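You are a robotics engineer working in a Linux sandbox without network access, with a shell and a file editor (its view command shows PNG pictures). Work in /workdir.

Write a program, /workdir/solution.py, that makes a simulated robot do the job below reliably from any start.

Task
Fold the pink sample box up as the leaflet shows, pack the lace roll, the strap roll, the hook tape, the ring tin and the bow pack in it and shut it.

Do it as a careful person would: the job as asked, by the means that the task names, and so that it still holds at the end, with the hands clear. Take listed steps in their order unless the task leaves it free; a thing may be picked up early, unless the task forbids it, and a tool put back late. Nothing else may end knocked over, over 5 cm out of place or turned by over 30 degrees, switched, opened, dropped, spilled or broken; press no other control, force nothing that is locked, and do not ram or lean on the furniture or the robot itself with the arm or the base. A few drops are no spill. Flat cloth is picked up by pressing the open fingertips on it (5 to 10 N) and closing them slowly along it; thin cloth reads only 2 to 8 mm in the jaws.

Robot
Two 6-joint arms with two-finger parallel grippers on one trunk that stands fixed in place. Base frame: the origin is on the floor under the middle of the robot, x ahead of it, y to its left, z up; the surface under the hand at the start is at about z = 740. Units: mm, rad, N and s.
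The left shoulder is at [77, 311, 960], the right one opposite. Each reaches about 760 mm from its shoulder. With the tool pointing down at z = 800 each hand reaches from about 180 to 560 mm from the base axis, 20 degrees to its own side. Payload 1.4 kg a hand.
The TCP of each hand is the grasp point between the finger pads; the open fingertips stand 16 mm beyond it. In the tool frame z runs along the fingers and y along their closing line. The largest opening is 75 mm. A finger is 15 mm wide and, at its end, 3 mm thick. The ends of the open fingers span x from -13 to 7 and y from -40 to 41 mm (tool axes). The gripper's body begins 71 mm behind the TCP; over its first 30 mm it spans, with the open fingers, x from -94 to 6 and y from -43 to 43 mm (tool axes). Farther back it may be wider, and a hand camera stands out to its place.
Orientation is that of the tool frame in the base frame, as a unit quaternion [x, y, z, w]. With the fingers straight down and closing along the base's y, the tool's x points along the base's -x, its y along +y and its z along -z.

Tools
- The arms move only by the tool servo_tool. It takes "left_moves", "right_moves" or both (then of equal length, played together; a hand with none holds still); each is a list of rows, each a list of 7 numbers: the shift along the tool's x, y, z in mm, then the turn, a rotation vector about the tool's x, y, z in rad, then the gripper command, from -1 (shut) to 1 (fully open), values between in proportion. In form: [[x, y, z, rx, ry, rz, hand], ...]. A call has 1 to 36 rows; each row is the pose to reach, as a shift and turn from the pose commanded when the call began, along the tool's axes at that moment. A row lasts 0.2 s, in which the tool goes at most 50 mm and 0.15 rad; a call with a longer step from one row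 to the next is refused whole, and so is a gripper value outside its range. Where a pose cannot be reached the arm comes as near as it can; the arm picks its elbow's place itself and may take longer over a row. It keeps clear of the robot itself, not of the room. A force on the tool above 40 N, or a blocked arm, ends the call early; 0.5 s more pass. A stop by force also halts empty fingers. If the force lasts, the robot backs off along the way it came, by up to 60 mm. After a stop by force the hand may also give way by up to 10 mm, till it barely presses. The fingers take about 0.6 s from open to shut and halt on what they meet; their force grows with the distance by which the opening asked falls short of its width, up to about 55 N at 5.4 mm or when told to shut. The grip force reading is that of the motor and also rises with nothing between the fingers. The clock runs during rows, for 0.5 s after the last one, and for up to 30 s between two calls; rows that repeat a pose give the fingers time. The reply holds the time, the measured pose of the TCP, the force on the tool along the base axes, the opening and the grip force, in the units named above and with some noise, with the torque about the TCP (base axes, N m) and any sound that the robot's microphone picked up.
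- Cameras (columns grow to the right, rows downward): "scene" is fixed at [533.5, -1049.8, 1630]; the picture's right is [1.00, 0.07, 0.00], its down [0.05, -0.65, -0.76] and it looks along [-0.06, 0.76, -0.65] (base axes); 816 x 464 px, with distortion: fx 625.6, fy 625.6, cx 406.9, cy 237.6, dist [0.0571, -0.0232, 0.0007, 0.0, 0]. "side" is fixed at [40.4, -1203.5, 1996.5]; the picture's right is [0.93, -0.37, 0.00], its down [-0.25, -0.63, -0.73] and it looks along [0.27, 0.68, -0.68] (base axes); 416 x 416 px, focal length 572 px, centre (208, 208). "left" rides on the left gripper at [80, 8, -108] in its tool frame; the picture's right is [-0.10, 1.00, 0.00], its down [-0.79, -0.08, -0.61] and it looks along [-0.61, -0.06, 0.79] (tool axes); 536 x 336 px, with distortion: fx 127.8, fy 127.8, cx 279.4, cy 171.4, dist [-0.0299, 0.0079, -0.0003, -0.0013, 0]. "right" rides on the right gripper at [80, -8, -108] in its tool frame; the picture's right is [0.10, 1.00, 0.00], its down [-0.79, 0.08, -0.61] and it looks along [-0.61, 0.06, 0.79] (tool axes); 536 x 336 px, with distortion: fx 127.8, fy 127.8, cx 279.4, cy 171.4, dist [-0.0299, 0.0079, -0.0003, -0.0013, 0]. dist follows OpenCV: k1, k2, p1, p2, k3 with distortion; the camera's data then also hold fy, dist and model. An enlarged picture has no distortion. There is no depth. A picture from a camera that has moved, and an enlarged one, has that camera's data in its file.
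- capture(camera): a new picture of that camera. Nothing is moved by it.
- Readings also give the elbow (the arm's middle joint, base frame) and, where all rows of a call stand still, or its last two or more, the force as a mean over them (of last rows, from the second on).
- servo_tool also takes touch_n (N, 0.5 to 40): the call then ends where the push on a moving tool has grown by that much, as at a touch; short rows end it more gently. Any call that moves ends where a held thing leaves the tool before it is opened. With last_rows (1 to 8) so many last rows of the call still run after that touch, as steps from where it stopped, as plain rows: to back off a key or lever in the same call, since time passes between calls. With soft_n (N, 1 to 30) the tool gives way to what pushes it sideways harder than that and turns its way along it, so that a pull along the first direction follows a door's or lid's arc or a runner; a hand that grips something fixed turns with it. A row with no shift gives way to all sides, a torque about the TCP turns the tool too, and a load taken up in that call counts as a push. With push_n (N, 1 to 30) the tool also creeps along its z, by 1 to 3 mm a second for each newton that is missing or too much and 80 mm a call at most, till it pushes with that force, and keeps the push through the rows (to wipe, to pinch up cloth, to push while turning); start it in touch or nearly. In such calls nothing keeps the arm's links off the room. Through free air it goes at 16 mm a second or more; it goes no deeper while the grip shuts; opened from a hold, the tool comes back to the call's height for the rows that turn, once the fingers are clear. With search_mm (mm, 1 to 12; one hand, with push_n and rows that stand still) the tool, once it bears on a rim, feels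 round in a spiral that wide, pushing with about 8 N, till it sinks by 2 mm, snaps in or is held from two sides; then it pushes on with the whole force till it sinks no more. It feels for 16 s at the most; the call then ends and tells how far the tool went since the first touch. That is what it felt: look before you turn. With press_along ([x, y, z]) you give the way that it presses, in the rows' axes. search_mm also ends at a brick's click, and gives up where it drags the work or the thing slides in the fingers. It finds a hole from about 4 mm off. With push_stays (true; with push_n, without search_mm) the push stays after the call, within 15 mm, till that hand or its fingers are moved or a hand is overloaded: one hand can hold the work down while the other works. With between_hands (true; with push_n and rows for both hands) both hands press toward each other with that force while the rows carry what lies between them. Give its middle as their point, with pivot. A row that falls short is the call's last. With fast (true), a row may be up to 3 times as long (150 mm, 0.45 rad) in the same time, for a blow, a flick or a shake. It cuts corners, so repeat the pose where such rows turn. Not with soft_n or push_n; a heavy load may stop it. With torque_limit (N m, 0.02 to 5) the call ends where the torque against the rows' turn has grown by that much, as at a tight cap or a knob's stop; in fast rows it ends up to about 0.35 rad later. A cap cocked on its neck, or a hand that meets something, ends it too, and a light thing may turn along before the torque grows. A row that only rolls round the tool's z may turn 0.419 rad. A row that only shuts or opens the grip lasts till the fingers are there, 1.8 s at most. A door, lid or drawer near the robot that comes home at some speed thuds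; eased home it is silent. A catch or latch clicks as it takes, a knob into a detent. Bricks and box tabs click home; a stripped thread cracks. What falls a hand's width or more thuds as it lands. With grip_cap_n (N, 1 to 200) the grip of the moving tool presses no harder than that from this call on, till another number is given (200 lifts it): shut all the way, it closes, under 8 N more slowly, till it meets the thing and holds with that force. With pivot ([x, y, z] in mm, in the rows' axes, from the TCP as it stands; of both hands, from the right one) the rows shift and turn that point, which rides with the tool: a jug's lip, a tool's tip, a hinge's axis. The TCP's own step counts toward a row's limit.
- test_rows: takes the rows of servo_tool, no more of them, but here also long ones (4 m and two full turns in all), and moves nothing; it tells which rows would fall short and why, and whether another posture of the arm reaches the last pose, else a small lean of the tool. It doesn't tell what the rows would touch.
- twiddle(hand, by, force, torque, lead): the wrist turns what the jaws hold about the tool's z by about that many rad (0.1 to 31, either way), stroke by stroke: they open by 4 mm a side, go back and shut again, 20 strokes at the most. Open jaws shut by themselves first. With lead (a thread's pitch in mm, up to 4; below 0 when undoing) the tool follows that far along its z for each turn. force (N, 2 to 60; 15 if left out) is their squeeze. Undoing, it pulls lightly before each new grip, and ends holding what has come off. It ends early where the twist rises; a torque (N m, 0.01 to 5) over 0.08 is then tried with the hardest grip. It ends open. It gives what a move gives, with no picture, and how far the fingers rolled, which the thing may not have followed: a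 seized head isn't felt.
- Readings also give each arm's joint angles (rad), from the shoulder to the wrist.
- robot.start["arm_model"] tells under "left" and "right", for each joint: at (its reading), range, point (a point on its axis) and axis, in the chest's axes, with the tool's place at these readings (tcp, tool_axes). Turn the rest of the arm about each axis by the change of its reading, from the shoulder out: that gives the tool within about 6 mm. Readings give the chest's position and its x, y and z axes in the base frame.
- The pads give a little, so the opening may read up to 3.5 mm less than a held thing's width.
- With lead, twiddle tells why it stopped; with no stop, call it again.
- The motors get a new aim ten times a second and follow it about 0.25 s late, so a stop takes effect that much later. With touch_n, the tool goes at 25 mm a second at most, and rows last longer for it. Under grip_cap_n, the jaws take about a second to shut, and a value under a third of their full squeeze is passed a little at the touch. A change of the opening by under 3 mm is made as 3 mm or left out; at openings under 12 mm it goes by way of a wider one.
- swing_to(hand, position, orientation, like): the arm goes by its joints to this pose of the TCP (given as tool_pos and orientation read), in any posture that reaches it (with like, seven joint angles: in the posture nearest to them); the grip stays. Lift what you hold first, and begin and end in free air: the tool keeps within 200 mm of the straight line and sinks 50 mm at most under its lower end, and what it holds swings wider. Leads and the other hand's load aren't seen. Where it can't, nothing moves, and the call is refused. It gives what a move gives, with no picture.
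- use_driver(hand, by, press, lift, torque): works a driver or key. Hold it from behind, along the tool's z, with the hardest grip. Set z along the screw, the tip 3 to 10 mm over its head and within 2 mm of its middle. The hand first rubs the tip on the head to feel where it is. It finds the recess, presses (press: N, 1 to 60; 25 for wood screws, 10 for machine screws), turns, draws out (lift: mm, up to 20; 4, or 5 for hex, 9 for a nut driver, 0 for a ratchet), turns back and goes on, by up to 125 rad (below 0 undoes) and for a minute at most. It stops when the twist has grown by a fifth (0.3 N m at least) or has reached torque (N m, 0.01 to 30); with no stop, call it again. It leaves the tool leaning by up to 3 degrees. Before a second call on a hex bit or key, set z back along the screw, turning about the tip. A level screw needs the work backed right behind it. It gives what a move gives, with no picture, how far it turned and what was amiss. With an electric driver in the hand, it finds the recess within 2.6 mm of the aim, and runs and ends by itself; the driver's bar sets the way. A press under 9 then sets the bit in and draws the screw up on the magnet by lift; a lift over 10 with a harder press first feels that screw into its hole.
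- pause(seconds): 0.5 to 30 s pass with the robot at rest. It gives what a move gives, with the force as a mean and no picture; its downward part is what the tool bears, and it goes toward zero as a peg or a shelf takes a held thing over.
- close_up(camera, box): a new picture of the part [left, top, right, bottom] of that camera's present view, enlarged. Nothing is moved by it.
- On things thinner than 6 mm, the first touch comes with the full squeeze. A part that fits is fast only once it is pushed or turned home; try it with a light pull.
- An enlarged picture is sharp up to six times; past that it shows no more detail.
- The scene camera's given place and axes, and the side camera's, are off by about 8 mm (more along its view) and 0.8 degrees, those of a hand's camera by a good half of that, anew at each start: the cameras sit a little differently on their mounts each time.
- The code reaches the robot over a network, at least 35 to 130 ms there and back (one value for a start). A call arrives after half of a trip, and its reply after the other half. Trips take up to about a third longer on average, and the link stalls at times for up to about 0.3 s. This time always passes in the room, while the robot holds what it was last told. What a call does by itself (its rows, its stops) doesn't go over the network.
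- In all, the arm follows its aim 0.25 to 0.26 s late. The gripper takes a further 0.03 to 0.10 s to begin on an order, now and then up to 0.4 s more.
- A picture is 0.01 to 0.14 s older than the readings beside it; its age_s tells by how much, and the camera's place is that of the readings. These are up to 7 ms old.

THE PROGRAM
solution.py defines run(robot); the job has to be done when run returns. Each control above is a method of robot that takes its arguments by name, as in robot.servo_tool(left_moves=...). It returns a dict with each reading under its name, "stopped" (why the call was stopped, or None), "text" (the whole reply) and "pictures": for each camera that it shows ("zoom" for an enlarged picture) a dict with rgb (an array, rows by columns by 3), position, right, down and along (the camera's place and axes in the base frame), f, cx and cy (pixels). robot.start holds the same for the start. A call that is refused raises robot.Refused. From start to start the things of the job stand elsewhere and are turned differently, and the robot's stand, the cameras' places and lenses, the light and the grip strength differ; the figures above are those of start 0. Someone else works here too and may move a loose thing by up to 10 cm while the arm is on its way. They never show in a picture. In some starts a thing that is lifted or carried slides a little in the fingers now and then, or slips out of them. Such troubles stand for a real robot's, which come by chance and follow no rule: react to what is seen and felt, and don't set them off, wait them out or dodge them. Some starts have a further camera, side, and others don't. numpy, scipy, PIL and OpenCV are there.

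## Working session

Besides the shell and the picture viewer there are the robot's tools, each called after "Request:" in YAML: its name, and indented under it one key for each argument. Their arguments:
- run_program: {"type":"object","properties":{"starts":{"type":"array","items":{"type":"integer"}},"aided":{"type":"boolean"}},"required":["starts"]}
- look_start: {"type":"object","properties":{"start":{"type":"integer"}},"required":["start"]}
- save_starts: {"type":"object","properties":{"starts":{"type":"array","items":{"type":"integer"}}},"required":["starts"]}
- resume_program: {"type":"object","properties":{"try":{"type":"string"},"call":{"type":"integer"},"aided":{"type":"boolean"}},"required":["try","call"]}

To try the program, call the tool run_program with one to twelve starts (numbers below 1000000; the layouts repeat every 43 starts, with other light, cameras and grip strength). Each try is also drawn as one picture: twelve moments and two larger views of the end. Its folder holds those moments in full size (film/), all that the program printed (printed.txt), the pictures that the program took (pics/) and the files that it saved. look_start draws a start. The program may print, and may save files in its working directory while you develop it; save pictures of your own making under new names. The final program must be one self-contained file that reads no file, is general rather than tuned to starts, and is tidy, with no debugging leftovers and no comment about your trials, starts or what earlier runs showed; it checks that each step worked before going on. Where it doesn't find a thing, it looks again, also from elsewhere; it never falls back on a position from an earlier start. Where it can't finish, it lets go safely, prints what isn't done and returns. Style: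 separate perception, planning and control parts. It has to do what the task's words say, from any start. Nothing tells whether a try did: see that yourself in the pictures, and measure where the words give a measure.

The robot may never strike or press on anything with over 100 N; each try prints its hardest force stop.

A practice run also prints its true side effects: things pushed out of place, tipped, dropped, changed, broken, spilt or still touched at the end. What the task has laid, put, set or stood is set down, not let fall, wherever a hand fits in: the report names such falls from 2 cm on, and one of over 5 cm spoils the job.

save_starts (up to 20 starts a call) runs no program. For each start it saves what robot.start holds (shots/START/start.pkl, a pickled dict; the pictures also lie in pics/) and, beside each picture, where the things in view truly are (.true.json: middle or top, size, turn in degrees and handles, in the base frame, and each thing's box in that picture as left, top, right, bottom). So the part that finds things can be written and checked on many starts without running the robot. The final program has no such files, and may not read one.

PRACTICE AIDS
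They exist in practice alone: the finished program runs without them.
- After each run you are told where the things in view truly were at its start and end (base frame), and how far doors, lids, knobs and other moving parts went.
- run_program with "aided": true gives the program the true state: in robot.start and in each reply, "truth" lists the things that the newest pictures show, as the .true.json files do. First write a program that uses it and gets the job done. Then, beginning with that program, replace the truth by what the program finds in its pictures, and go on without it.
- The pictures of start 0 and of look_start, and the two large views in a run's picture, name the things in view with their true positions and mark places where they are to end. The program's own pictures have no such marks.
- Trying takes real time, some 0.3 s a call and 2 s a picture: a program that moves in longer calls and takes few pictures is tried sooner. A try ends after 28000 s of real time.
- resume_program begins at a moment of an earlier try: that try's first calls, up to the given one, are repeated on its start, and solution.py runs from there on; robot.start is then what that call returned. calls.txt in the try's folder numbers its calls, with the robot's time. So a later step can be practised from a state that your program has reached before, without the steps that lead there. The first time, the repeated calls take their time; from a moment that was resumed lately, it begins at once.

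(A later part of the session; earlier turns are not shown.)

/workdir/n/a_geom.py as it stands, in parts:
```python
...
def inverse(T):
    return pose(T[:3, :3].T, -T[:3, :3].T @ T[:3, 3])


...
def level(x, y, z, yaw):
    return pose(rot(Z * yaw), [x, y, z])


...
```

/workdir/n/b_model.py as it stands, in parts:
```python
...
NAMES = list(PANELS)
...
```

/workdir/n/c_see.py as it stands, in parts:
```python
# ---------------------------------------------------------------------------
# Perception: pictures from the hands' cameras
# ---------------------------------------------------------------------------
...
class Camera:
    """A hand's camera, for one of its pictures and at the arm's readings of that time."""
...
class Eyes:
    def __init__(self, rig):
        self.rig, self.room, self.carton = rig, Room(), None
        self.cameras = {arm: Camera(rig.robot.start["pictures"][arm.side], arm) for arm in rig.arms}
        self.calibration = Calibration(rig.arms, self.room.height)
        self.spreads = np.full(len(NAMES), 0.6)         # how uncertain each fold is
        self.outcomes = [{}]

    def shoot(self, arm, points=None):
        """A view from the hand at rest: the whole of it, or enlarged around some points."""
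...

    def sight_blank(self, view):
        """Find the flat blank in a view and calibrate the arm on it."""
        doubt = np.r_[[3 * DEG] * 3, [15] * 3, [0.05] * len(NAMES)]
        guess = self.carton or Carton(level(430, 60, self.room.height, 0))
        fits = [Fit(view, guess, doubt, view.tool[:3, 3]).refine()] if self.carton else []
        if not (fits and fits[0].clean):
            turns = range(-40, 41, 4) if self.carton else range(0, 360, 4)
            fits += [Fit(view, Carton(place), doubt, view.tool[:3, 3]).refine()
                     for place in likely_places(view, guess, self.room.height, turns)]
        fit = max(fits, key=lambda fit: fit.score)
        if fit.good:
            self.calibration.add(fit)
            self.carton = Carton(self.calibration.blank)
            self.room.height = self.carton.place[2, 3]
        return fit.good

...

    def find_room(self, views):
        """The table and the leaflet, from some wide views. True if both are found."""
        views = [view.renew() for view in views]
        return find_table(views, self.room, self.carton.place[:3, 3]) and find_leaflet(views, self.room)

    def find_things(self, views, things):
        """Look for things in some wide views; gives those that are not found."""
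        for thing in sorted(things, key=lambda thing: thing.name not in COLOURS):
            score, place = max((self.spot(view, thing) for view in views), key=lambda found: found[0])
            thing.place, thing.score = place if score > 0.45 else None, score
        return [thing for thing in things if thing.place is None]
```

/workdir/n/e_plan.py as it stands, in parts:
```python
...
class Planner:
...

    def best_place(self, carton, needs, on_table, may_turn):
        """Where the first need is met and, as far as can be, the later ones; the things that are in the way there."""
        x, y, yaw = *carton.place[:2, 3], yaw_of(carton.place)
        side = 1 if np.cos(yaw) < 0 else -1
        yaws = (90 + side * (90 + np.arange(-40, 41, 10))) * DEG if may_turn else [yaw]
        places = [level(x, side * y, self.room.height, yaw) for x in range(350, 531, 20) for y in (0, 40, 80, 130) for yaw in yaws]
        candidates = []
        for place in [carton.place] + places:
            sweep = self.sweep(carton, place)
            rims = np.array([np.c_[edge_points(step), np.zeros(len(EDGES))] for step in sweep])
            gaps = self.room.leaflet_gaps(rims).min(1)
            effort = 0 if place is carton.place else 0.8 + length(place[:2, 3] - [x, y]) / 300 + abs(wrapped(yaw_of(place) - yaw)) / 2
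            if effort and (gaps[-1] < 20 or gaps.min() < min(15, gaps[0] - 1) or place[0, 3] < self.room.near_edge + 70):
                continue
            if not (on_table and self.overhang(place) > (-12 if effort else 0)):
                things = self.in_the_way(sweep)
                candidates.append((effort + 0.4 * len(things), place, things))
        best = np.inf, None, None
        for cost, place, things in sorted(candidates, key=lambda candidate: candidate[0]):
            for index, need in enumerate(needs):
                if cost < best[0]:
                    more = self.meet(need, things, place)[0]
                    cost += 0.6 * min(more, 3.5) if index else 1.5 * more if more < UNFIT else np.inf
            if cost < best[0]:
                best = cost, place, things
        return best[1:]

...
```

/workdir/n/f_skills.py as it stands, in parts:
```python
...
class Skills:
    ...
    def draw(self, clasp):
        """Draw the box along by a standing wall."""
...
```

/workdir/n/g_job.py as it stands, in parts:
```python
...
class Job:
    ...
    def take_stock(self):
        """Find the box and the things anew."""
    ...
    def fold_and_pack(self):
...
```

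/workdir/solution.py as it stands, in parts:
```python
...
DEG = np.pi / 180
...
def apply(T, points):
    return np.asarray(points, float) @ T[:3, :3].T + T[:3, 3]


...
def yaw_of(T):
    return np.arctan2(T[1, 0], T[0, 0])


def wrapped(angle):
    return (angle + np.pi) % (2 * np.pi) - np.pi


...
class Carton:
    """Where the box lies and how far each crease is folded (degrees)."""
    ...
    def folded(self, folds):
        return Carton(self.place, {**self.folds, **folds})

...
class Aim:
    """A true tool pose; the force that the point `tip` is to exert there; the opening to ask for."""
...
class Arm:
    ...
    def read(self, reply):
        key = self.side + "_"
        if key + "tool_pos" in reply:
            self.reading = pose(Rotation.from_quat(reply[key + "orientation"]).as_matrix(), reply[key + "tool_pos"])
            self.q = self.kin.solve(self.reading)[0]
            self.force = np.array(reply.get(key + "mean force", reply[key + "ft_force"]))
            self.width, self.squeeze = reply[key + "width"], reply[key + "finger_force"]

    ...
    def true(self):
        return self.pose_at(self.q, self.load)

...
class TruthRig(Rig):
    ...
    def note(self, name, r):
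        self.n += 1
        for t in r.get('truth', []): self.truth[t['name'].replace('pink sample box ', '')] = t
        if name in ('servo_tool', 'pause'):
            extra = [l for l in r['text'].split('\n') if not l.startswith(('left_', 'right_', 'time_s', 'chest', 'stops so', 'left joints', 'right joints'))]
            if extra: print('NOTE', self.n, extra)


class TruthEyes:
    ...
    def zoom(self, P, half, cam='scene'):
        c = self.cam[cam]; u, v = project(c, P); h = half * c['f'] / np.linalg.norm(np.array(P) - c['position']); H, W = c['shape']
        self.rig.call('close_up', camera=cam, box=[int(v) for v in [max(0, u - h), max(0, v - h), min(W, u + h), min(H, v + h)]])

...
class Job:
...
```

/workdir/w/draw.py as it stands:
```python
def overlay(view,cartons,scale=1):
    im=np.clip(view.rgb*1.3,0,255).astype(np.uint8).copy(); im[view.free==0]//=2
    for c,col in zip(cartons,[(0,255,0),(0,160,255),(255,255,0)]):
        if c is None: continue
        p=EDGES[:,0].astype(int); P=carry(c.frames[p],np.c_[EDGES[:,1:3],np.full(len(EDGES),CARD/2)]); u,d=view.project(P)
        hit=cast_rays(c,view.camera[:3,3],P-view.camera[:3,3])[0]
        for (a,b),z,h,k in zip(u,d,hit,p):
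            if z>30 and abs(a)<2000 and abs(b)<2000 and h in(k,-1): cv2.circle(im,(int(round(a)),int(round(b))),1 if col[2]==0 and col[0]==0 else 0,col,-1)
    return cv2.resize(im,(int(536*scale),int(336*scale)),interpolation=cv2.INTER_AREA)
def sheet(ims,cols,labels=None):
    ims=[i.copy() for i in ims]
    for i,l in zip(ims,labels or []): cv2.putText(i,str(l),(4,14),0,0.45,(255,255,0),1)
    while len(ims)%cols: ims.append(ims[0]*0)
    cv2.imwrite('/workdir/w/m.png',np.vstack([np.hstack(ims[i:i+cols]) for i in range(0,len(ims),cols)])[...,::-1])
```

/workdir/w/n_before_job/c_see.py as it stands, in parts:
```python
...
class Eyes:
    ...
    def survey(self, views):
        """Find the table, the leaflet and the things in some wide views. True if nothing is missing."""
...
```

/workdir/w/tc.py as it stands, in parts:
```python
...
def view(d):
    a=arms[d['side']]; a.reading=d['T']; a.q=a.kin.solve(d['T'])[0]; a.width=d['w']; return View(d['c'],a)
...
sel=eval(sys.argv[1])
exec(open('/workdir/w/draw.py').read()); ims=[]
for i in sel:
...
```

```bash
cd /workdir
cat > w/practice.py <<'E'

# ---- practice scaffolding (logging only) ----
import pickle, time, base64, zlib, traceback
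np.set_printoptions(precision=1, suppress=True, linewidth=200)
def short(k): return ''.join(w[0] for w in k.split()) if ' ' in k else k
ARMKEYS = 'mount offsets flex eye cast bias commanded wanted passed play load opening goal reading q width'.split()
def state_of(job):
    e = job.eyes; r = job.room
    return copy.deepcopy(dict(arms=[{**{k: getattr(a, k) for k in ARMKEYS if hasattr(a, k)}, 'aim_': vars(a.aim)} for a in job.arms],
        cams=[{k: v for k, v in vars(e.cameras[a]).items() if k != 'arm'} for a in job.arms],
        carton=e.carton and (e.carton.place, e.carton.folds), spreads=e.spreads, outcomes=e.outcomes, clicks=job.rig.clicks,
        room={k: v for k, v in vars(r).items() if k != 'things'}, things=[(t.place, t.packed) for t in r.things], n=LOG['n']))
def restore(job, s):
    e = job.eyes; s = copy.deepcopy(s)
    for a, d, c in zip(job.arms, s['arms'], s['cams']):
        aim = d.pop('aim_'); vars(a).update(d); a.aim = Aim(None); vars(a.aim).update(aim); vars(e.cameras[a]).update(c)
    e.carton = s['carton'] and Carton(*s['carton']); e.spreads, e.outcomes, job.rig.clicks = s['spreads'], s['outcomes'], s['clicks']
    vars(job.room).update(s['room'])
    for t, (p, k) in zip(job.room.things, s['things']): t.place, t.packed = p, k
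LOG = dict(n=0, truth={}, fresh=[], shots=[], states={}, job=None, time=0, old={})
def say(*a): print('%d/%ds' % (LOG['n'], LOG['time']), *a, flush=True)
def flush():
    if LOG.get('offline'): return
    pickle.dump(dict(shots=LOG['shots'], states=LOG['states']), open('log.pkl', 'wb'))
def true_carton():
    T = LOG['truth']; b = T.get('pink sample box')
    return b and Carton(level(*b['centre'][:2], 740, b['yaw'] * DEG), {k: t['now'] for k, t in T.items() if 'now' in t})
def wrap(cls, name):
    def deco(f):
        old = getattr(cls, name); setattr(cls, name, lambda *a, **k: f(old, *a, **k))
    return deco
@wrap(Rig, 'call')
def _(old, self, name, **k):
    r = old(self, name, **k); LOG['n'] += 1; LOG['time'] = r.get('time_s', LOG['time'])
    if name == 'close_up':
        LOG['reply'] = r; LOG['fresh'] = [t['name'].replace('pink sample box ', '') for t in r.get('truth', [])]
        for t in r.get('truth', []): LOG['truth'][t['name'].replace('pink sample box ', '')] = t
    else:
        extra = [l for l in r['text'].split('\n') if not l.startswith(('left_', 'right_', 'time_s', 'chest', 'stops so', 'left joints', 'right joints'))]
        if extra: say('NOTE', extra)
    return r
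@wrap(Eyes, 'shoot')
def _(old, self, arm, points=None):
    v = old(self, arm, points)
    if not LOG.get('offline'):
        p = dict(LOG['reply']['pictures']['zoom']); p['rgb'] = cv2.imencode('.png', p['rgb'])[1]
        LOG['shots'].append(dict(n=LOG['n'], side=arm.side, picture=p, state=state_of(LOG['job']), truth=dict(LOG['truth']), fresh=LOG['fresh'], doing=LOG['job'].doing))
        v.shot = LOG['shots'][-1]
    return v
def errors(c):
    t = true_carton()
    if not t: return ''
    bad = ' '.join('%s:%+.0f' % (short(k), c.folds[k] - t.folds[k]) for k in NAMES if k in LOG['fresh'] and abs(c.folds[k] - t.folds[k]) > 1.6)
    return 'err %s %.1f %s' % (c.place[:3, 3] - t.place[:3, 3], wrapped(yaw_of(c.place) - yaw_of(t.place)) / DEG, bad)
@wrap(Eyes, 'track')
def _(old, self, view, drift):
    t0 = time.process_time(); ok = old(self, view, drift); f = self.fit; c = f.carton
    if hasattr(view, 'shot'): view.shot['drift'] = drift
    ch = ' '.join('%s=%.0f' % (short(k), v) for k, v in c.folds.items() if abs(v - LOG['old'].get(k, 0)) > 2.5)
    if ok: LOG['old'] = {k: v if abs(v - LOG['old'].get(k, 0)) > 2.5 else LOG['old'].get(k, 0) for k, v in c.folds.items()}
    say(' see', view.arm.side[0], '' if ok else 'BAD', '%.2f/%d/%.2f' % (f.share, f.support.sum(), f.stray), '(%d %d %d)' % (*c.place[:2, 3], yaw_of(c.place) / DEG), ch, '|', errors(c), '%.1fs' % (time.process_time() - t0))
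    return ok
@wrap(Eyes, 'sight_blank')
def _(old, self, view):
    ok = old(self, view)
    if hasattr(view, 'shot'): view.shot['blank'] = True
    say(' blank', view.arm.side[0], ok, ('miss %.1f' % self.calibration.miss[-1], len(self.calibration.sightings), len(self.calibration.places), errors(self.carton)) if ok else '')
    return ok
def thing_error(t):
    T = LOG['truth'].get(t.name)
    if t.place is None or not T: return '%s -' % t.name
    return '%s %s%s%s' % (t.name.split()[0], t.place[:2, 3] - T['centre'][:2], '' if t.is_round else ' %.0f' % ((yaw_of(t.place) / DEG - T['yaw'] + 90) % 180 - 90), ' TILT %s' % T['tilt'] if T['tilt'] else '')
@wrap(Eyes, 'find_things')
def _(old, self, views, things):
    m = old(self, views, things); say(' things', '; '.join(thing_error(t) + ' %.2f' % t.score for t in things)); return m
@wrap(Eyes, 'find_room')
def _(old, self, views):
    ok = old(self, views); r = self.room; say(' room', ok, r.near_edge, np.array(r.ends), r.leaflet_foot, np.array(r.leaflet_span), [a.cast.round(2).tolist() for a in self.rig.arms]); return ok
@wrap(Eyes, 'spot')
def _(old, self, view, thing, reach=None):
    s, p = old(self, view, thing, reach)
    if reach:
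        t = copy.copy(thing); t.place = p; say(' spot %.2f' % s, thing_error(t), 'moved', p[:2, 3] - thing.place[:2, 3])
        if hasattr(view, 'shot'): view.shot['spot'] = thing.name, reach
    return s, p
def describe(m):
    d = {**vars(getattr(m, 'roll', m)), **vars(m)}; d = {**(vars(d['grip']) if 'grip' in d else {}), **d}
    return '%s(%s %s)' % (type(m).__name__, m.arm.side[0], ' '.join('%s=%s' % (k, d[k]) for k in ('name', 'side', 'lean', 'along', 'spot', 'turn', 'tilt', 'first', 'follow') if k in d))
for _name in 'raise_panel overfold bend_back draw drag fold_ear lock_front crease_lid stand_lid shut_lid transfer'.split():
    @wrap(Skills, _name)
    def _(old, self, *a, _name=_name):
        say('>>', _name, ' '.join(describe(m) if hasattr(m, 'arm') else str(m) for m in a), 'cost %.1f' % LOG.get('cost', -1))
        try: return old(self, *a)
        except Trouble as t:
            say('TROUBLE', t, [(a.width, a.force) for a in self.rig.arms]); raise
        finally: flush()
@wrap(Planner, 'meet')
def _(old, self, *a):
    r = old(self, *a); LOG['cost'] = r[0]; return r
@wrap(Planner, 'grasps')
def _(old, self, *a):
    r = old(self, *a); LOG['cost'] = r[0]; return r
@wrap(Planner, 'best_place')
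def _(old, self, carton, *a):
    t0 = time.process_time(); cost = LOG.get('cost', -1); p, things = old(self, carton, *a)
    say('best_place from cost %.1f:' % cost, None if p is None else 'stay' if p is carton.place else (p[:2, 3], round(yaw_of(p) / DEG)), [t.name for t in things or []], '%.0fs' % (time.process_time() - t0)); return p, things
@wrap(Planner, 'route')
def _(old, self, arm, *a):
    way, cost = old(self, arm, *a)
    if cost > 2.5: say('route', arm.side, 'cost %.1f' % cost)
    return way, cost
@wrap(Skills, 'stroke')
def _(old, self, grip, dip, peak):
    r = old(self, grip, dip, peak)
    if r: say('  reached peak %.0f' % peak)
    return r
def mark(job):
    LOG['states'][LOG['n']] = state_of(job); say('== state:', job.doing)
@wrap(Job, 'arrange')
def _(old, self, *a):
    mark(self); return old(self, *a)
@wrap(Job, 'pack')
def _(old, self, thing):
    if not thing.packed: self.doing = thing.name; mark(self)
    return old(self, thing)
RESUME = None
def main(job): job.run()
def run(robot):
    if RESUME:
        s = pickle.loads(zlib.decompress(base64.b64decode(RESUME))); LOG['n'] = s['n']
        Camera.__init__, keep = lambda *a: None, Camera.__init__
        robot.start.setdefault('pictures', {}).update({k: robot.start['pictures'].get(k) for k in SIDES})
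        job = Job(robot); Camera.__init__ = keep; restore(job, s); job.survey = lambda: None
        for a in job.arms: a.read(robot.start)
    else:
        job = Job(robot)
    LOG['job'] = job
    for t in robot.start.get('truth', []): LOG['truth'][t['name'].replace('pink sample box ', '')] = t
    try:
        main(job); say('FINISHED')
    except (Trouble, robot.Refused) as t:
        say('FAILED', job.doing, repr(t))
    except Exception:
        traceback.print_exc(file=__import__('sys').stdout)
    finally:
        mark(job); flush()
E
cat > w/mk.py <<'E'
"""mk.py [final] | [extra.py] [run:call] : build solution.py"""
import sys,glob,pickle,zlib,base64
parts=''.join(open(f).read() for f in sorted(glob.glob('/workdir/n/*.py')))
if sys.argv[1:]!=['final']:
    parts+=open('/workdir/w/practice.py').read()
    for a in sys.argv[1:]:
        if ':' in a:
            r,n=map(int,a.split(':')); s=pickle.load(open(glob.glob('/workdir/runs/%03d_*/log.pkl'%r)[0],'rb'))['states'][n]
            parts+='RESUME=%r\n'%base64.b64encode(zlib.compress(pickle.dumps(s)))
        else: parts+=open(a).read()
open('/workdir/solution.py','w').write(parts)
E
cat > w/mock.py <<'E'
"""Kinematic mock: eyes are stubbed, folds take the expected result. mock.py start"""
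import sys,pickle,json,numpy as np,glob,time
from scipy.spatial.transform import Rotation as Rot
def load(extra=''):
    ns={}; exec(compile(''.join(open(f).read() for f in sorted(glob.glob('/workdir/n/*.py')))+open('/workdir/w/practice.py').read()+extra,'sol','exec'),ns); ns['LOG']['offline']=True; return ns
def truth(n):
    th={}
    for f in glob.glob('/workdir/shots/%d/pics/*.true.json'%n):
        for t in json.load(open(f))['things']: th[t['name']]=t
    return th
class Mock:
    class Refused(Exception): pass
    def __init__(s,n):
        s.start=pickle.load(open('/workdir/shots/%d/start.pkl'%n,'rb')); s.r={k:v for k,v in s.start.items() if k not in('pictures','arm_model','truth')}; s.r['time_s']=0; s.shut=3
    def servo_tool(s,**k):
        for side in ('left','right'):
            rows=k.get(side+'_moves')
            if not rows: continue
            assert len(rows)<=36; a=np.array([[0]*7]+rows); assert abs(a[:,6]).max()<=1
            assert np.linalg.norm(np.diff(a[:,:3],axis=0),axis=1).max()<=50,'step'
            assert (Rot.from_rotvec(a[:-1,3:6]).inv()*Rot.from_rotvec(a[1:,3:6])).magnitude().max()<=0.15,'turn'
            R=Rot.from_quat(s.r[side+'_orientation']); r=rows[-1]
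            s.r[side+'_tool_pos']=list(np.array(s.r[side+'_tool_pos'])+R.apply(r[:3])); R=R*Rot.from_rotvec(r[3:6]); s.r[side+'_orientation']=list(R.as_quat())
            s.r[side+'_width']=max((r[6]+1)*37.5,s.shut); n=len(rows)
        s.r['time_s']+=0.2*n+0.7
        return dict(s.r,stopped=None,text='time_s')
    def pause(s,seconds): s.r['time_s']+=seconds; return dict(s.r,stopped=None,text='time_s')
def setup(n,ns,edge=None):
    m=Mock(n); job=ns['Job'](m); ns['LOG']['job']=job; th=truth(n); b=th['pink sample box']; level=ns['level']; e=job.eyes
    e.carton=ns['Carton'](level(*b['centre'][:2],740,b['yaw']*np.pi/180))
    for t in job.room.things: t.place=level(*th[t.name]['centre'][:2],740,th[t.name]['yaw']*np.pi/180)
    try: vars(job.room).update(json.load(open('/workdir/w/rooms.json'))[str(n)])
    except Exception: job.room.near_edge=edge or 260; job.room.leaflet_foot=job.room.near_edge+400; job.room.leaflet_span=(-150,250); job.room.ends=(-520,640)
    def look(arm,drift=3):
        e.carton=e.carton.folded(e.outcomes[0]); e.outcomes=[{}]; ns['LOG']['looks']=ns['LOG'].get('looks',0)+1; return e.carton
    job.skills.look=look; job.skills.refind=lambda *a:None; job.take_stock=lambda:None
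    old=job.skills.transfer
    def transfer(pick,put):
        m.shut=pick.span; old(pick,put); m.shut=3
    job.skills.transfer=transfer
    old2=job.skills.lock_front
    def lock(*a):
        m.shut=10; old2(*a); m.shut=3
    job.skills.lock_front=lock
    return m,job
if __name__=='__main__':
    ns=load(); m,job=setup(int(sys.argv[1]),ns); t=time.time()
    job.fold_and_pack(); print('cpu',time.time()-t,'calls',ns['LOG']['n'],'looks',ns['LOG']['looks'])
E
export OMP_NUM_THREADS=1; timeout 550 python3 w/mock.py 0 2>&1 | grep -v '== state' | cut -c1-200 | tail -60
```

```text
0/0s >> raise_panel Straddle(l name=right side side=-1 lean=-6 along=56) 55 128 cost 0.4
26/51s   reached peak 128
28/53s >> overfold Overfold(l name=right side side=-1 lean=-8 along=56) 88 cost 0.7
44/84s best_place from cost 15.1: (array([350.,  80.]), -140) [] 3s
44/84s >> draw Clasp(l name=right side side=-1 lean=0 along=0) cost 0.0
55/101s >> raise_panel Straddle(l name=left side side=1 lean=0 along=0) 55 128 cost 0.1
80/145s   reached peak 128
82/147s >> overfold Overfold(l name=left side side=1 lean=0 along=0) 88 cost 0.0
98/177s >> fold_ear Roll(r name=right back ear side=-1 lean=0 first=0) Hold(l lean=0 spot=(-40, -150) turn=0 tilt=0) cost 0.0
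119/218s >> fold_ear Roll(l name=left front ear side=1 lean=0 first=0) Hold(r lean=0 spot=(-40, 240) turn=90 tilt=0) cost 0.2
141/261s best_place from cost 10.0: (array([370.,  40.]), 170) [] 29s
141/261s >> draw Clasp(l name=left side side=1 lean=0 along=0) cost 0.0
153/286s >> fold_ear Roll(l name=right front ear side=-1 lean=0 first=0) Hold(r lean=0 spot=(-40, 160) turn=0 tilt=0) cost 0.0
176/332s >> fold_ear Roll(r name=left back ear side=1 lean=0 first=0) Hold(l lean=0 spot=(40, -150) turn=90 tilt=0) cost 0.1
198/378s >> raise_panel Straddle(l name=wall top side=1 lean=0 along=-12.5) 20 100 cost 0.0
214/406s >> lock_front RollOver(l name=front wall side=1 lean=0 along=0) Hold(r lean=12 spot=(0, 35) turn=330 tilt=0) cost 2.0
259/499s >> raise_panel Straddle(r name=left lid wing side=-1 lean=6 along=0) 55 128 cost 0.7
282/545s   reached peak 128
284/547s >> overfold Overfold(r name=left lid wing side=-1 lean=8 along=0) 89 cost 0.6
300/577s best_place from cost 32.7: (array([490.,   0.]), 160) [] 5s
300/577s >> draw Clasp(l name=front wall side=1 lean=-10 along=0) cost 0.0
312/599s >> raise_panel Straddle(r name=right lid wing side=1 lean=0 along=0) 55 128 cost 0.0
338/650s   reached peak 128
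340/652s >> overfold Overfold(r name=right lid wing side=1 lean=0 along=0) 89 cost 0.1
353/679s >> raise_panel Straddle(r name=lid flap side=-1 lean=0 along=0) 56 101.87878787878788 cost 0.2
378/727s   reached peak 102
380/729s >> crease_lid WingLift(r name=right lid wing side=1 lean=-20 along=-20.0 follow=0.5) Hold(l lean=12 spot=(0, 10) turn=90 tilt=0) cost 0.8
400/769s >> stand_lid LidPush(r name=back wall side=-1 lean=0 along=25) Hold(l lean=12 spot=(20, -20) turn=30 tilt=25) cost 1.5
418/810s >> transfer Grasp(l lean=0 turn=0) Grasp(l lean=0 turn=40) cost 0.0
438/843s >> transfer Grasp(l lean=-24 turn=0) Grasp(l lean=-24 turn=260) cost 0.6
456/873s >> transfer Grasp(r lean=-36 turn=140) Grasp(r lean=-36 turn=60) cost 1.9
476/914s >> transfer Grasp(r lean=-12 turn=240) Grasp(r lean=-12 turn=20) cost 0.4
496/951s >> transfer Grasp(r lean=-24 turn=180) Grasp(r lean=-24 turn=0) cost 0.6
516/989s best_place from cost 4.3: (array([410.,   0.]), 140) [] 5s
516/989s >> draw Clasp(r name=right side side=1 lean=0 along=0) cost 0.0
527/1007s >> shut_lid LidPush(r name=back wall side=-1 lean=24 along=-25) Tuck(l name=front wall side=1 lean=-8 along=-30) cost 2.3
cpu 50.6069872379303 calls 561 looks 68
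```

```bash
cd /workdir; cat > w/y1.py <<'E'
def main(job):
    job.survey(); mark(job); job.take_stock()
E
python3 w/mk.py w/y1.py; python3 -c "import ast;ast.parse(open('solution.py').read())"
```

```text
(no output)
```

Request:
run_program:
  starts: [0,2,11]
  aided: true

```text
start 0: the program ran to its end; ended at 132 s after 72 calls; force stops 0; side effects: none; picture: runs/055_start0/film.png
truly, at the start (base frame, mm): pink sample box middle [466.0, 69.0, 741.0], turned -167.0 degrees; lace roll middle [466.0, 343.0, 752.0], turned 137.0 degrees; pink sample box inside top [467.0, 67.0, 743.0], turned -167.0 degrees; strap roll middle [613.0, 293.0, 749.0], turned 169.0 degrees; hook tape middle [696.0, -281.0, 754.0], turned 41.0 degrees; ring tin middle [546.0, -323.0, 750.0], turned -33.0 degrees; bow pack middle [530.0, -407.0, 751.0], turned -65.0 degrees; pink sample box right lid wing middle [400.0, -158.0, 741.0], turned to 0.0 degrees (shut 90.0, open 0.0); pink sample box right back ear middle [368.0, -60.0, 741.0], turned to 0.0 degrees (shut 90.0, open 0.0); pink sample box lid middle [511.0, -130.0, 741.0], turned to 0.0 degrees (shut 90.0, open 0.0); pink sample box lid flap middle [532.0, -222.0, 741.0], turned to 0.0 degrees (shut 90.0, open 0.0); pink sample box back wall middle [489.0, -33.0, 741.0], turned to -0.0 degrees (shut 90.0, open 0.0); pink sample box right side middle [345.0, 41.0, 741.0], turned to 0.0 degrees (shut 90.0, open 0.0); pink sample box inner wall middle [432.0, 220.0, 741.0], turned to 0.0 degrees (shut 90.0, open 0.0); pink sample box left lid wing middle [623.0, -107.0, 741.0], turned to 0.0 degrees (shut 90.0, open 0.0); pink sample box wall top middle [438.0, 196.0, 741.0], turned to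 -0.0 degrees (shut 90.0, open 0.0)
truly, at the end (base frame, mm): pink sample box middle [466.0, 69.0, 741.0], turned -167.0 degrees; lace roll middle [466.0, 343.0, 752.0], turned 137.0 degrees; pink sample box inside top [467.0, 67.0, 743.0], turned -167.0 degrees; strap roll middle [613.0, 293.0, 749.0], turned 169.0 degrees; hook tape middle [696.0, -281.0, 754.0], turned 41.0 degrees; ring tin middle [546.0, -323.0, 750.0], turned -33.0 degrees; bow pack middle [530.0, -407.0, 751.0], turned -65.0 degrees; pink sample box right back ear middle [368.0, -60.0, 741.0], turned to 0.0 degrees (shut 90.0, open 0.0); pink sample box right lid wing middle [400.0, -158.0, 741.0], turned to 0.0 degrees (shut 90.0, open 0.0); pink sample box back wall middle [489.0, -33.0, 741.0], turned to -0.0 degrees (shut 90.0, open 0.0); pink sample box lid middle [511.0, -130.0, 741.0], turned to 0.0 degrees (shut 90.0, open 0.0); pink sample box right side middle [345.0, 41.0, 741.0], turned to 0.0 degrees (shut 90.0, open 0.0); pink sample box lid flap middle [532.0, -222.0, 741.0], turned to 0.0 degrees (shut 90.0, open 0.0); pink sample box left lid wing middle [623.0, -107.0, 741.0], turned to 0.0 degrees (shut 90.0, open 0.0); pink sample box inner wall middle [432.0, 220.0, 741.0], turned to 0.0 degrees (shut 90.0, open 0.0); pink sample box left back ear middle [610.0, -5.0, 741.0], turned to 0.0 degrees (shut 90.0, open 0.0)
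truly, parts that move: pink sample box right lid wing turns from 90 (shut) to 0 (open) degrees: 0 at the start, 0 to 0 on the way, 0 at the end; pink sample box right back ear turns from 90 (shut) to 0 (open) degrees: 0 at the start, 0 to 0 on the way, 0 at the end; pink sample box lid turns from 90 (shut) to 0 (open) degrees: 0 at the start, 0 to 0 on the way, 0 at the end; pink sample box lid flap turns from 90 (shut) to 0 (open) degrees: 0 at the start, 0 to 0 on the way, 0 at the end; pink sample box back wall turns from 90 (shut) to 0 (open) degrees: -0 at the start, -0 to -0 on the way, -0 at the end; pink sample box right side turns from 90 (shut) to 0 (open) degrees: 0 at the start, 0 to 0 on the way, 0 at the end; pink sample box inner wall turns from 90 (shut) to 0 (open) degrees: 0 at the start, 0 to 0 on the way, 0 at the end; pink sample box left lid wing turns from 90 (shut) to 0 (open) degrees: 0 at the start, 0 to 0 on the way, 0 at the end
  blank l True ('miss 1.8', 5, 1, 'err [-7.6  5.  -1.5] 0.7 ')
18/27s  blank l True ('miss 1.1', 6, 1, 'err [-7.7  4.5 -2.2] 0.8 ')
21/33s  blank l True ('miss 1.3', 7, 1, 'err [-7.7  5.5 -1.7] 0.8 ')
23/35s  blank l True ('miss 1.6', 8, 1, 'err [-7.5  5.5 -1.2] 0.8 ')
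25/38s  blank l True ('miss 2.7', 9, 1, 'err [-7.   5.6 -0.3] 0.7 ')
27/41s  blank l True ('miss 0.9', 10, 1, 'err [-7.1  5.6  0. ] 0.6 ')
29/45s  blank l True ('miss 1.9', 11, 1, 'err [-6.9  5.6  0.3] 0.6 ')
31/48s  blank l True ('miss 2.5', 12, 1, 'err [-7.   5.8  0.8] 0.6 ')
34/56s  blank r True ('miss 1.5', 13, 1, 'err [-3.8  9.5  1. ] 1.2 ')
36/58s  blank r True ('miss 1.4', 14, 1, 'err [-1.7 12.3 -1.5] 1.4 ')
38/61s  blank r True ('miss 0.9', 15, 1, 'err [-1.3 13.1 -1. ] 1.5 ')
40/63s  blank r True ('miss 0.8', 16, 1, 'err [-1.4 12.9 -1.3] 1.5 ')
42/69s  blank r True ('miss 2.0', 17, 1, 'err [-1.8 13.1 -1.2] 1.4 ')
44/70s  blank r True ('miss 0.7', 18, 1, 'err [-1.5 13.1 -1.2] 1.4 ')
46/72s  blank r True ('miss 2.6', 19, 1, 'err [-0.9 13.5  0.1] 1.5 ')
48/78s  blank r True ('miss 2.4', 20, 1, 'err [-0.7 13.8  0.1] 1.6 ')
50/85s  blank r True ('miss 1.0', 21, 1, 'err [-0.8 13.9 -0. ] 1.6 ')
52/93s  blank r True ('miss 1.4', 22, 1, 'err [-0.9 13.9  0. ] 1.6 ')
54/99s  blank r True ('miss 1.1', 23, 1, 'err [-1.  13.7  0.1] 1.5 ')
54/99s  room True 319.00629061203847 [-563  629] 684.0062906120385 [108 312] [[-0.01, -0.06], [-0.02, -0.09]]
54/99s  things lace roll - 0.18; strap [-15.   7.] 0.58; hook tape - 0.38; ring tin - 0.16; bow pack - 0.34
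60/110s  see l  1.00/173/0.03 (463 83 -165)  | err [-2.9 14.6  0.3] 1.7  0.1s
60/110s  see r  1.02/183/0.02 (463 79 -165)  | err [-2.6 10.7  0.3] 1.4  0.0s
60/110s  things lace roll - 0.25; strap [-14.   7.] 0.57; hook tape - 0.36; ring tin - 0.17; bow pack - 0.20
66/119s  see l  1.00/233/0.04 (464 83 -165)  | err [-1.6 14.2 -1.2] 1.3  0.1s
66/119s  see r  1.01/196/0.03 (463 79 -165)  | err [-2.1 10.8  0.1] 1.3  0.0s
66/119s  things lace roll - 0.42; strap [-15.  16.] 0.62; hook [-148.  -28.] 0.56; ring tin - 0.27; bow [12.9 14.9] 3 0.49
72/132s  see l  1.00/193/0.03 (465 82 -165)  | err [-0.8 13.6 -0.2] 1.6  0.1s
72/132s  see r  1.02/197/0.03 (464 79 -165)  | err [-1.4 10.8  0.2] 1.5  0.1s
72/132s  things lace roll - 0.44; strap [-13.   7.] 0.66; hook [-148.  -28.] 0.56; ring tin - 0.35; bow [12.9 14.9] 3 0.49
72/132s FAILED finding the blank and the things Trouble('the lace roll is not in sight')
72/132s == state: finding the blank and the things

start 2: the program ran to its end; ended at 130 s after 72 calls; force stops 0; side effects: none; picture: runs/055_start2/film.png
truly, at the start (base frame, mm): pink sample box middle [387.0, -8.0, 741.0], turned 43.0 degrees; lace roll middle [476.0, 331.0, 752.0], turned 38.0 degrees; pink sample box inside top [386.0, -7.0, 743.0], turned 43.0 degrees; strap roll middle [269.0, 362.0, 749.0], turned 61.0 degrees; hook tape middle [451.0, -411.0, 754.0], turned 102.0 degrees; ring tin middle [478.0, -262.0, 750.0], turned -73.0 degrees; bow pack middle [353.0, -288.0, 751.0], turned -63.0 degrees; pink sample box back wall middle [316.0, 68.0, 741.0], turned to -0.0 degrees (shut 90.0, open 0.0); pink sample box lid middle [249.0, 141.0, 741.0], turned to -0.0 degrees (shut 90.0, open 0.0); pink sample box right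 back ear middle [407.0, 152.0, 741.0], turned to 0.0 degrees (shut 90.0, open 0.0); pink sample box right lid wing middle [331.0, 221.0, 741.0], turned to 0.0 degrees (shut 90.0, open 0.0); pink sample box left back ear middle [225.0, -16.0, 741.0], turned to 0.0 degrees (shut 90.0, open 0.0); pink sample box left lid wing middle [163.0, 66.0, 741.0], turned to 0.0 degrees (shut 90.0, open 0.0); pink sample box lid flap middle [184.0, 211.0, 741.0], turned to 0.0 degrees (shut 90.0, open 0.0); pink sample box right side middle [478.0, 76.0, 741.0], turned to 0.0 degrees (shut 90.0, open 0.0); pink sample box left side middle [296.0, -92.0, 741.0], turned to 0.0 degrees (shut 90.0, open 0.0)
truly, at the end (base frame, mm): pink sample box middle [387.0, -8.0, 741.0], turned 43.0 degrees; lace roll middle [476.0, 331.0, 752.0], turned 38.0 degrees; pink sample box inside top [386.0, -7.0, 743.0], turned 43.0 degrees; strap roll middle [269.0, 362.0, 749.0], turned 61.0 degrees; hook tape middle [451.0, -411.0, 754.0], turned 102.0 degrees; ring tin middle [478.0, -262.0, 750.0], turned -73.0 degrees; bow pack middle [353.0, -288.0, 751.0], turned -63.0 degrees; pink sample box front wall middle [458.0, -85.0, 741.0], turned to -0.0 degrees (shut 90.0, open 0.0); pink sample box left front ear middle [368.0, -171.0, 741.0], turned to 0.0 degrees (shut 90.0, open 0.0); pink sample box wall top middle [475.0, -104.0, 741.0], turned to -0.0 degrees (shut 90.0, open 0.0); pink sample box left side middle [296.0, -92.0, 741.0], turned to 0.0 degrees (shut 90.0, open 0.0); pink sample box inner wall middle [492.0, -122.0, 741.0], turned to -0.0 degrees (shut 90.0, open 0.0); pink sample box back wall middle [316.0, 68.0, 741.0], turned to -0.0 degrees (shut 90.0, open 0.0);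 pink sample box left back ear middle [225.0, -16.0, 741.0], turned to 0.0 degrees (shut 90.0, open 0.0); pink sample box right lid wing middle [331.0, 221.0, 741.0], turned to 0.0 degrees (shut 90.0, open 0.0); pink sample box right front ear middle [550.0, -2.0, 741.0], turned to -0.0 degrees (shut 90.0, open 0.0)
truly, parts that move: pink sample box back wall turns from 90 (shut) to 0 (open) degrees: -0 at the start, -0 to -0 on the way, -0 at the end; pink sample box lid turns from 90 (shut) to 0 (open) degrees: -0 at the start, -0 to -0 on the way, -0 at the end; pink sample box right back ear turns from 90 (shut) to 0 (open) degrees: 0 at the start, 0 to 0 on the way, 0 at the end; pink sample box right lid wing turns from 90 (shut) to 0 (open) degrees: 0 at the start, 0 to 0 on the way, 0 at the end; pink sample box left back ear turns from 90 (shut) to 0 (open) degrees: 0 at the start, 0 to 0 on the way, 0 at the end; pink sample box left lid wing turns from 90 (shut) to 0 (open) degrees: 0 at the start, 0 to 0 on the way, 0 at the end; pink sample box lid flap turns from 90 (shut) to 0 (open) degrees: 0 at the start, 0 to 0 on the way, 0 at the end; pink sample box right side turns from 90 (shut) to 0 (open) degrees: 0 at the start, 0 to 0 on the way, 0 at the end
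 6, 1, 'err [-8.4 -2.4  0.4] 0.1 ')
19/29s  blank l True ('miss 1.2', 7, 1, 'err [-8.8 -2.1 -0. ] -0.0 ')
21/36s  blank l True ('miss 1.1', 8, 1, 'err [-9.  -2.5  0.3] -0.0 ')
23/39s  blank l True ('miss 1.8', 9, 1, 'err [-9.  -2.1  1.4] -0.1 ')
25/43s  blank l True ('miss 0.9', 10, 1, 'err [-9.  -2.1  1.8] -0.1 ')
27/47s  blank l True ('miss 1.7', 11, 1, 'err [-9.  -2.2  1.9] -0.1 ')
29/50s  blank l True ('miss 1.1', 12, 1, 'err [-8.9 -2.3  1.8] -0.1 ')
31/53s  blank l True ('miss 2.4', 13, 1, 'err [-8.5 -2.7  2.7] -0.1 ')
34/62s  blank r True ('miss 1.3', 14, 1, 'err [-4.8 -0.2  2.4] 0.2 ')
36/65s  blank r True ('miss 0.8', 15, 1, 'err [-0.5  3.2  1.4] 0.9 ')
38/67s  blank r True ('miss 0.9', 16, 1, 'err [-0.8  3.5  0.5] 0.8 ')
40/70s  blank r True ('miss 1.3', 17, 1, 'err [-1.   4.   0.3] 0.8 ')
42/75s  blank r True ('miss 1.1', 18, 1, 'err [-1.1  4.5  0.8] 0.8 ')
44/77s  blank r True ('miss 1.3', 19, 1, 'err [-1.2  4.1  0.7] 0.8 ')
46/79s  blank r True ('miss 0.9', 20, 1, 'err [-1.6  3.8  0.3] 0.7 ')
48/84s  blank r True ('miss 1.4', 21, 1, 'err [-1.7  3.7  0.1] 0.7 ')
50/87s  blank r True ('miss 0.5', 22, 1, 'err [-1.8  3.8  0.2] 0.7 ')
52/89s  blank r True ('miss 1.1', 23, 1, 'err [-1.7  3.9  0.3] 0.7 ')
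54/95s  blank r True ('miss 1.1', 24, 1, 'err [-1.9  3.9  0.3] 0.7 ')
54/95s  room True 221.14335729092625 [-569  620] 619.1433572909262 [-231  -66] [[0.04, -0.07], [0.03, -0.05]]
54/95s  things lace roll - 0.19; strap [-7.9 -3. ] 0.70; hook [ 26.1 157. ] 0.46; ring tin - 0.22; bow [4.  2.9] -1 0.54
60/106s  see l  0.97/170/0.05 (384 -4 43)  | err [-2.6  3.9 -0.4] 0.6  0.1s
60/106s  see r  0.88/178/0.09 (384 -4 43)  | err [-2.3  3.5  0.4] 0.5  0.2s
60/106s  things lace roll - 0.35; strap [-6.9  0. ] 0.63; hook [ 26.1 156. ] 0.71; ring tin - 0.22; bow [4.  2.9] 3 0.54
66/116s  see l  1.01/126/0.05 (383 -2 43)  | err [-3.3  5.5 -0.2] 0.8  0.0s
66/116s  see r  1.01/106/0.05 (383 -3 43)  | err [-3.7  4.2  0.2] 0.7  0.0s
66/116s  things lace [-6.9  3. ] 0.51; strap [-6.9  0. ] 0.63; hook [ 26.1 156. ] 0.71; ring tin - 0.25; bow [4.  2.9] 3 0.54
72/129s  see l  1.01/139/0.03 (384 -4 43)  | err [-2.8  4.   0.4] 0.6  0.1s
72/129s  see r  1.01/141/0.02 (386 -5 43)  | err [-1.   2.7  0.4] 0.7  0.0s
72/129s  things lace [-6.9  3. ] 0.51; strap [-6.9  0. ] 0.63; hook [ 26.1 156. ] 0.71; ring tin - 0.36; bow [4.  0.9] -1 0.67
72/129s FAILED finding the blank and the things Trouble('the ring tin is not in sight')
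72/129s == state: finding the blank and the things

start 11: the program ran to its end; ended at 130 s after 72 calls; force stops 0; side effects: none; picture: runs/055_start11/film.png
truly, at the start (base frame, mm): pink sample box middle [338.0, 135.0, 741.0], turned -157.0 degrees; lace roll middle [359.0, 393.0, 752.0], turned 138.0 degrees; pink sample box inside top [338.0, 133.0, 743.0], turned -157.0 degrees; strap roll middle [222.0, 348.0, 749.0], turned 66.0 degrees; hook tape middle [214.0, -195.0, 754.0], turned 145.0 degrees; ring tin middle [267.0, -364.0, 750.0], turned -92.0 degrees; bow pack middle [305.0, -243.0, 751.0], turned 149.0 degrees; pink sample box right lid wing middle [315.0, -100.0, 741.0], turned to 0.0 degrees (shut 90.0, open 0.0); pink sample box front wall middle [296.0, 231.0, 741.0], turned to -0.0 degrees (shut 90.0, open 0.0); pink sample box right back ear middle [265.0, -9.0, 741.0], turned to 0.0 degrees (shut 90.0, open 0.0); pink sample box lid middle [418.0, -52.0, 741.0], turned to 0.0 degrees (shut 90.0, open 0.0); pink sample box wall top middle [286.0, 254.0, 741.0], turned to -0.0 degrees (shut 90.0, open 0.0); pink sample box lid flap middle [456.0, -138.0, 741.0], turned to 0.0 degrees (shut 90.0, open 0.0); pink sample box right side middle [224.0, 86.0, 741.0], turned to 0.0 degrees (shut 90.0, open 0.0); pink sample box right front ear middle [181.0, 184.0, 741.0], turned to -0.0 degrees (shut 90.0, open 0.0); pink sample box inner wall middle [276.0, 278.0, 741.0], turned to 0.0 degrees (shut 90.0, open 0.0)
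truly, at the end (base frame, mm): pink sample box middle [338.0, 135.0, 741.0], turned -157.0 degrees; lace roll middle [359.0, 393.0, 752.0], turned 138.0 degrees; pink sample box inside top [338.0, 133.0, 743.0], turned -157.0 degrees; strap roll middle [222.0, 348.0, 749.0], turned 66.0 degrees; hook tape middle [214.0, -195.0, 754.0], turned 145.0 degrees; ring tin middle [267.0, -364.0, 750.0], turned -92.0 degrees; bow pack middle [305.0, -243.0, 751.0], turned 149.0 degrees; pink sample box lid middle [418.0, -52.0, 741.0], turned to 0.0 degrees (shut 90.0, open 0.0); pink sample box lid flap middle [456.0, -138.0, 741.0], turned to 0.0 degrees (shut 90.0, open 0.0); pink sample box right lid wing middle [315.0, -100.0, 741.0], turned to 0.0 degrees (shut 90.0, open 0.0); pink sample box inner wall middle [276.0, 278.0, 741.0], turned to 0.0 degrees (shut 90.0, open 0.0); pink sample box back wall middle [379.0, 39.0, 741.0], turned to -0.0 degrees (shut 90.0, open 0.0); pink sample box wall top middle [286.0, 254.0, 741.0], turned to -0.0 degrees (shut 90.0, open 0.0); pink sample box left lid wing middle [524.0, -9.0, 741.0], turned to 0.0 degrees (shut 90.0, open 0.0); pink sample box right back ear middle [265.0, -9.0, 741.0], turned to 0.0 degrees (shut 90.0, open 0.0); pink sample box front wall middle [296.0, 231.0, 741.0], turned to -0.0 degrees (shut 90.0, open 0.0)
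truly, parts that move: pink sample box right lid wing turns from 90 (shut) to 0 (open) degrees: 0 at the start, 0 to 0 on the way, 0 at the end; pink sample box front wall turns from 90 (shut) to 0 (open) degrees: -0 at the start, -0 to -0 on the way, -0 at the end; pink sample box right back ear turns from 90 (shut) to 0 (open) degrees: 0 at the start, 0 to 0 on the way, 0 at the end; pink sample box lid turns from 90 (shut) to 0 (open) degrees: 0 at the start, 0 to 0 on the way, 0 at the end; pink sample box wall top turns from 90 (shut) to 0 (open) degrees: -0 at the start, -0 to -0 on the way, -0 at the end; pink sample box lid flap turns from 90 (shut) to 0 (open) degrees: 0 at the start, 0 to 0 on the way, 0 at the end; pink sample box right side turns from 90 (shut) to 0 (open) degrees: 0 at the start, 0 to 0 on the way, 0 at the end; pink sample box right front ear turns from 90 (shut) to 0 (open) degrees: -0 at the start, -0 to -0 on the way, -0 at the end
 [-12.6  -2.8   0.2] -0.4 ')
22/39s  blank l True ('miss 0.7', 9, 1, 'err [-12.6  -2.7   0.4] -0.4 ')
24/45s  blank l False 
26/47s  blank l True ('miss 1.2', 10, 1, 'err [-13.   -2.6   0.6] -0.4 ')
28/49s  blank l True ('miss 1.1', 11, 1, 'err [-13.1  -2.5   0.8] -0.4 ')
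30/52s  blank l True ('miss 1.2', 12, 1, 'err [-12.7  -2.4   0.8] -0.4 ')
33/60s  blank r True ('miss 0.8', 13, 1, 'err [-12.7  -3.3   0.6] -0.3 ')
36/63s  blank r True ('miss 0.9', 14, 1, 'err [-11.7  -1.    1.6] -0.0 ')
38/67s  blank r True ('miss 1.1', 15, 1, 'err [-12.1  -0.9   1. ] -0.2 ')
40/69s  blank r True ('miss 1.4', 16, 1, 'err [-12.2  -0.7   1.1] -0.2 ')
42/72s  blank r True ('miss 1.4', 17, 1, 'err [-12.3  -1.2   1.9] -0.2 ')
44/75s  blank r True ('miss 1.8', 18, 1, 'err [-12.4  -1.4   2.2] -0.3 ')
46/78s  blank r True ('miss 1.1', 19, 1, 'err [-12.8  -2.1   2.3] -0.3 ')
48/82s  blank r True ('miss 1.5', 20, 1, 'err [-12.5  -2.    2.2] -0.3 ')
50/89s  blank r True ('miss 1.5', 21, 1, 'err [-12.9  -2.3   2.8] -0.4 ')
52/92s  blank r True ('miss 1.2', 22, 1, 'err [-12.9  -2.3   3. ] -0.4 ')
54/95s  blank r True ('miss 1.6', 23, 1, 'err [-12.8  -2.2   2.8] -0.3 ')
54/95s  room True 157.15271655929928 [-530  665] 567.1527165592993 [ 66 246] [[-0.01, -0.04], [-0.03, -0.04]]
54/95s  things lace [-7.8 -1. ] 0.53; strap [-8.8 -1. ] 0.51; hook [-14.8   3. ] 0.68; ring [-17.8  -5. ] 0.47; bow [-16.   -1.1] -3 0.51
54/95s == state: finding the blank and the things
60/108s  see l  1.01/208/0.02 (325 133 -157)  | err [-12.8  -1.9   2.3] -0.3  0.1s
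60/108s  see r  1.01/216/0.02 (324 131 -157)  | err [-13.3  -3.8   2.4] -0.4  0.1s
60/108s  things lace [-7.8 -1. ] 0.55; strap roll - 0.40; hook [-16.8   3. ] 0.70; ring [-17.8  -4. ] 0.50; bow [-16.   -1.1] -3 0.53
66/116s  see l  1.01/136/0.05 (323 133 -157)  | err [-14.1  -1.2   2.6] -0.3  0.0s
66/116s  see r  1.01/112/0.05 (324 132 -157)  | err [-13.1  -2.5   2.6] -0.4  0.0s
66/116s  things lace [-7.8 -1. ] 0.55; strap roll - 0.40; hook [-16.8   3. ] 0.70; ring [-17.8  -4. ] 0.50; bow [-16.   -1.1] -3 0.53
72/130s  see l  1.01/164/0.02 (325 133 -157)  | err [-13.   -1.9   2.6] -0.3  0.0s
72/130s  see r  1.02/146/0.03 (325 131 -157)  | err [-12.   -3.3   2.5] -0.5  0.0s
72/130s  things lace [-8.8 -2. ] 0.66; strap roll - 0.40; hook [-16.8   3. ] 0.70; ring [-17.8  -4. ] 0.50; bow [-16.   -1.1] -1 0.63
72/130s FAILED finding the blank and the things Trouble('the strap roll is not in sight')
72/130s == state: finding the blank and the things
```

```bash
cd /workdir; python3 - <<'P'
s=open('w/practice.py').read()
s=s.replace("def say(*a): print('%d/%ds' % (LOG['n'], LOG['time']), *a, flush=True)","""def say(*a):
    if LOG.get('offline') or a[0] in ('FINISHED', 'FAILED'): print('%d/%ds' % (LOG['n'], LOG['time']), *a, flush=True)
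    if not LOG.get('offline'): print('%d/%ds' % (LOG['n'], LOG['time']), *a, file=open('log.txt', 'a'), flush=True)""")
s=s.replace("""    return b and Carton(level(*b['centre'][:2], 740, b['yaw'] * DEG), {""","""    return b and Carton(LOG['gauge'] @ level(*b['centre'][:2], 740, b['yaw'] * DEG), {""")
s=s.replace("job=None, time=0, old={})","job=None, time=0, old={}, gauge=np.eye(4))")
s=s.replace("""    if hasattr(view, 'shot'): view.shot['blank'] = True
""","""    if hasattr(view, 'shot'): view.shot['blank'] = True
    if ok and true_carton(): LOG['gauge'] = self.carton.place @ inverse(true_carton().place) @ LOG['gauge']
""")
s=s.replace("len(self.calibration.places), errors(self.carton))","len(self.calibration.places), str(self.carton.place[:3, 3]))")
s=s.replace("t.place[:2, 3] - T['centre'][:2], ''","t.place[:2, 3] - apply(LOG['gauge'], T['centre'])[:2], ''")
s=s.replace("n=LOG['n']))\ndef restore","n=LOG['n'], gauge=LOG['gauge']))\ndef restore")
s=s.replace("    vars(job.room).update(s['room'])\n","    vars(job.room).update(s['room']); LOG['gauge'] = s.get('gauge', np.eye(4))\n")
s=s.replace("def run(robot):\n    if RESUME:","def run(robot):\n    global print\n    if RESUME:")
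s=s.replace("    global print\n","")
open('w/practice.py','w').write(s)
P
cat > w/rp.py <<'E'
"""Replay helpers: exec this; then R=Replay(run,start); R.view(i)"""
import sys,glob,pickle,cv2,numpy as np,copy
sys.path.insert(0,'/workdir/w'); import mock
ns=mock.load(open('/workdir/w/draw.py').read()); globals().update({k:v for k,v in ns.items() if not k.startswith('__') and k!='run'})
class Replay:
    def __init__(s,run,start=None):
        s.dir=glob.glob('/workdir/runs/%03d_start%s'%(run,'*' if start is None else start))[0]; s.start=int(s.dir.split('start')[-1])
        s.log=pickle.load(open(s.dir+'/log.pkl','rb')); s.shots=s.log['shots']
        s.job=Job(mock.Mock(s.start if s.start<20 else 0)); LOG['job']=s.job; s.eyes=s.job.eyes
        if 'kin' in s.log:
            for a,k in zip(s.job.arms,s.log['kin']): vars(a.kin).update(k)
    def index(s,n): return [x['n'] for x in s.shots].index(n)
    def view(s,i,calib=None):
        x=s.shots[i]; LOG['job']=s.job; restore(s.job,x['state']); LOG['truth']=x['truth']; LOG['fresh']=x['fresh']; LOG['n']=x['n']
        if calib is not None:
            LOG['gauge']=calib.get('gauge',np.eye(4)); vars(s.job.room).update(calib['room'])
            for a,d in zip(s.job.arms,calib['arms']):
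                for k in 'mount offsets flex eye cast'.split(): setattr(a,k,d[k])
        p=dict(x['picture']); p['rgb']=cv2.imdecode(p['rgb'],1); arm=s.job.arms[x['side']=='right']
        s.job.rig.call=lambda *a,**k: dict(pictures=dict(zoom=p))
        return s.eyes.shoot(arm)
E
python3 - <<'P'
s=open('/workdir/w/practice.py').read()
s=s.replace("states=LOG['states']), open","states=LOG['states'], kin=[vars(a.kin) for a in LOG['job'].arms]), open")
open('/workdir/w/practice.py','w').write(s)
P
cat > w/t5.py <<'E'
exec(open('/workdir/w/rp.py').read())
ims=[]
for st in (0,2,11):
    R=Replay(55,st)
    for i in (0,1): ims.append(overlay(R.view(i),[]))
sheet(ims,2)
E
OMP_NUM_THREADS=1 python3 w/t5.py
```

```text
(no output)
```

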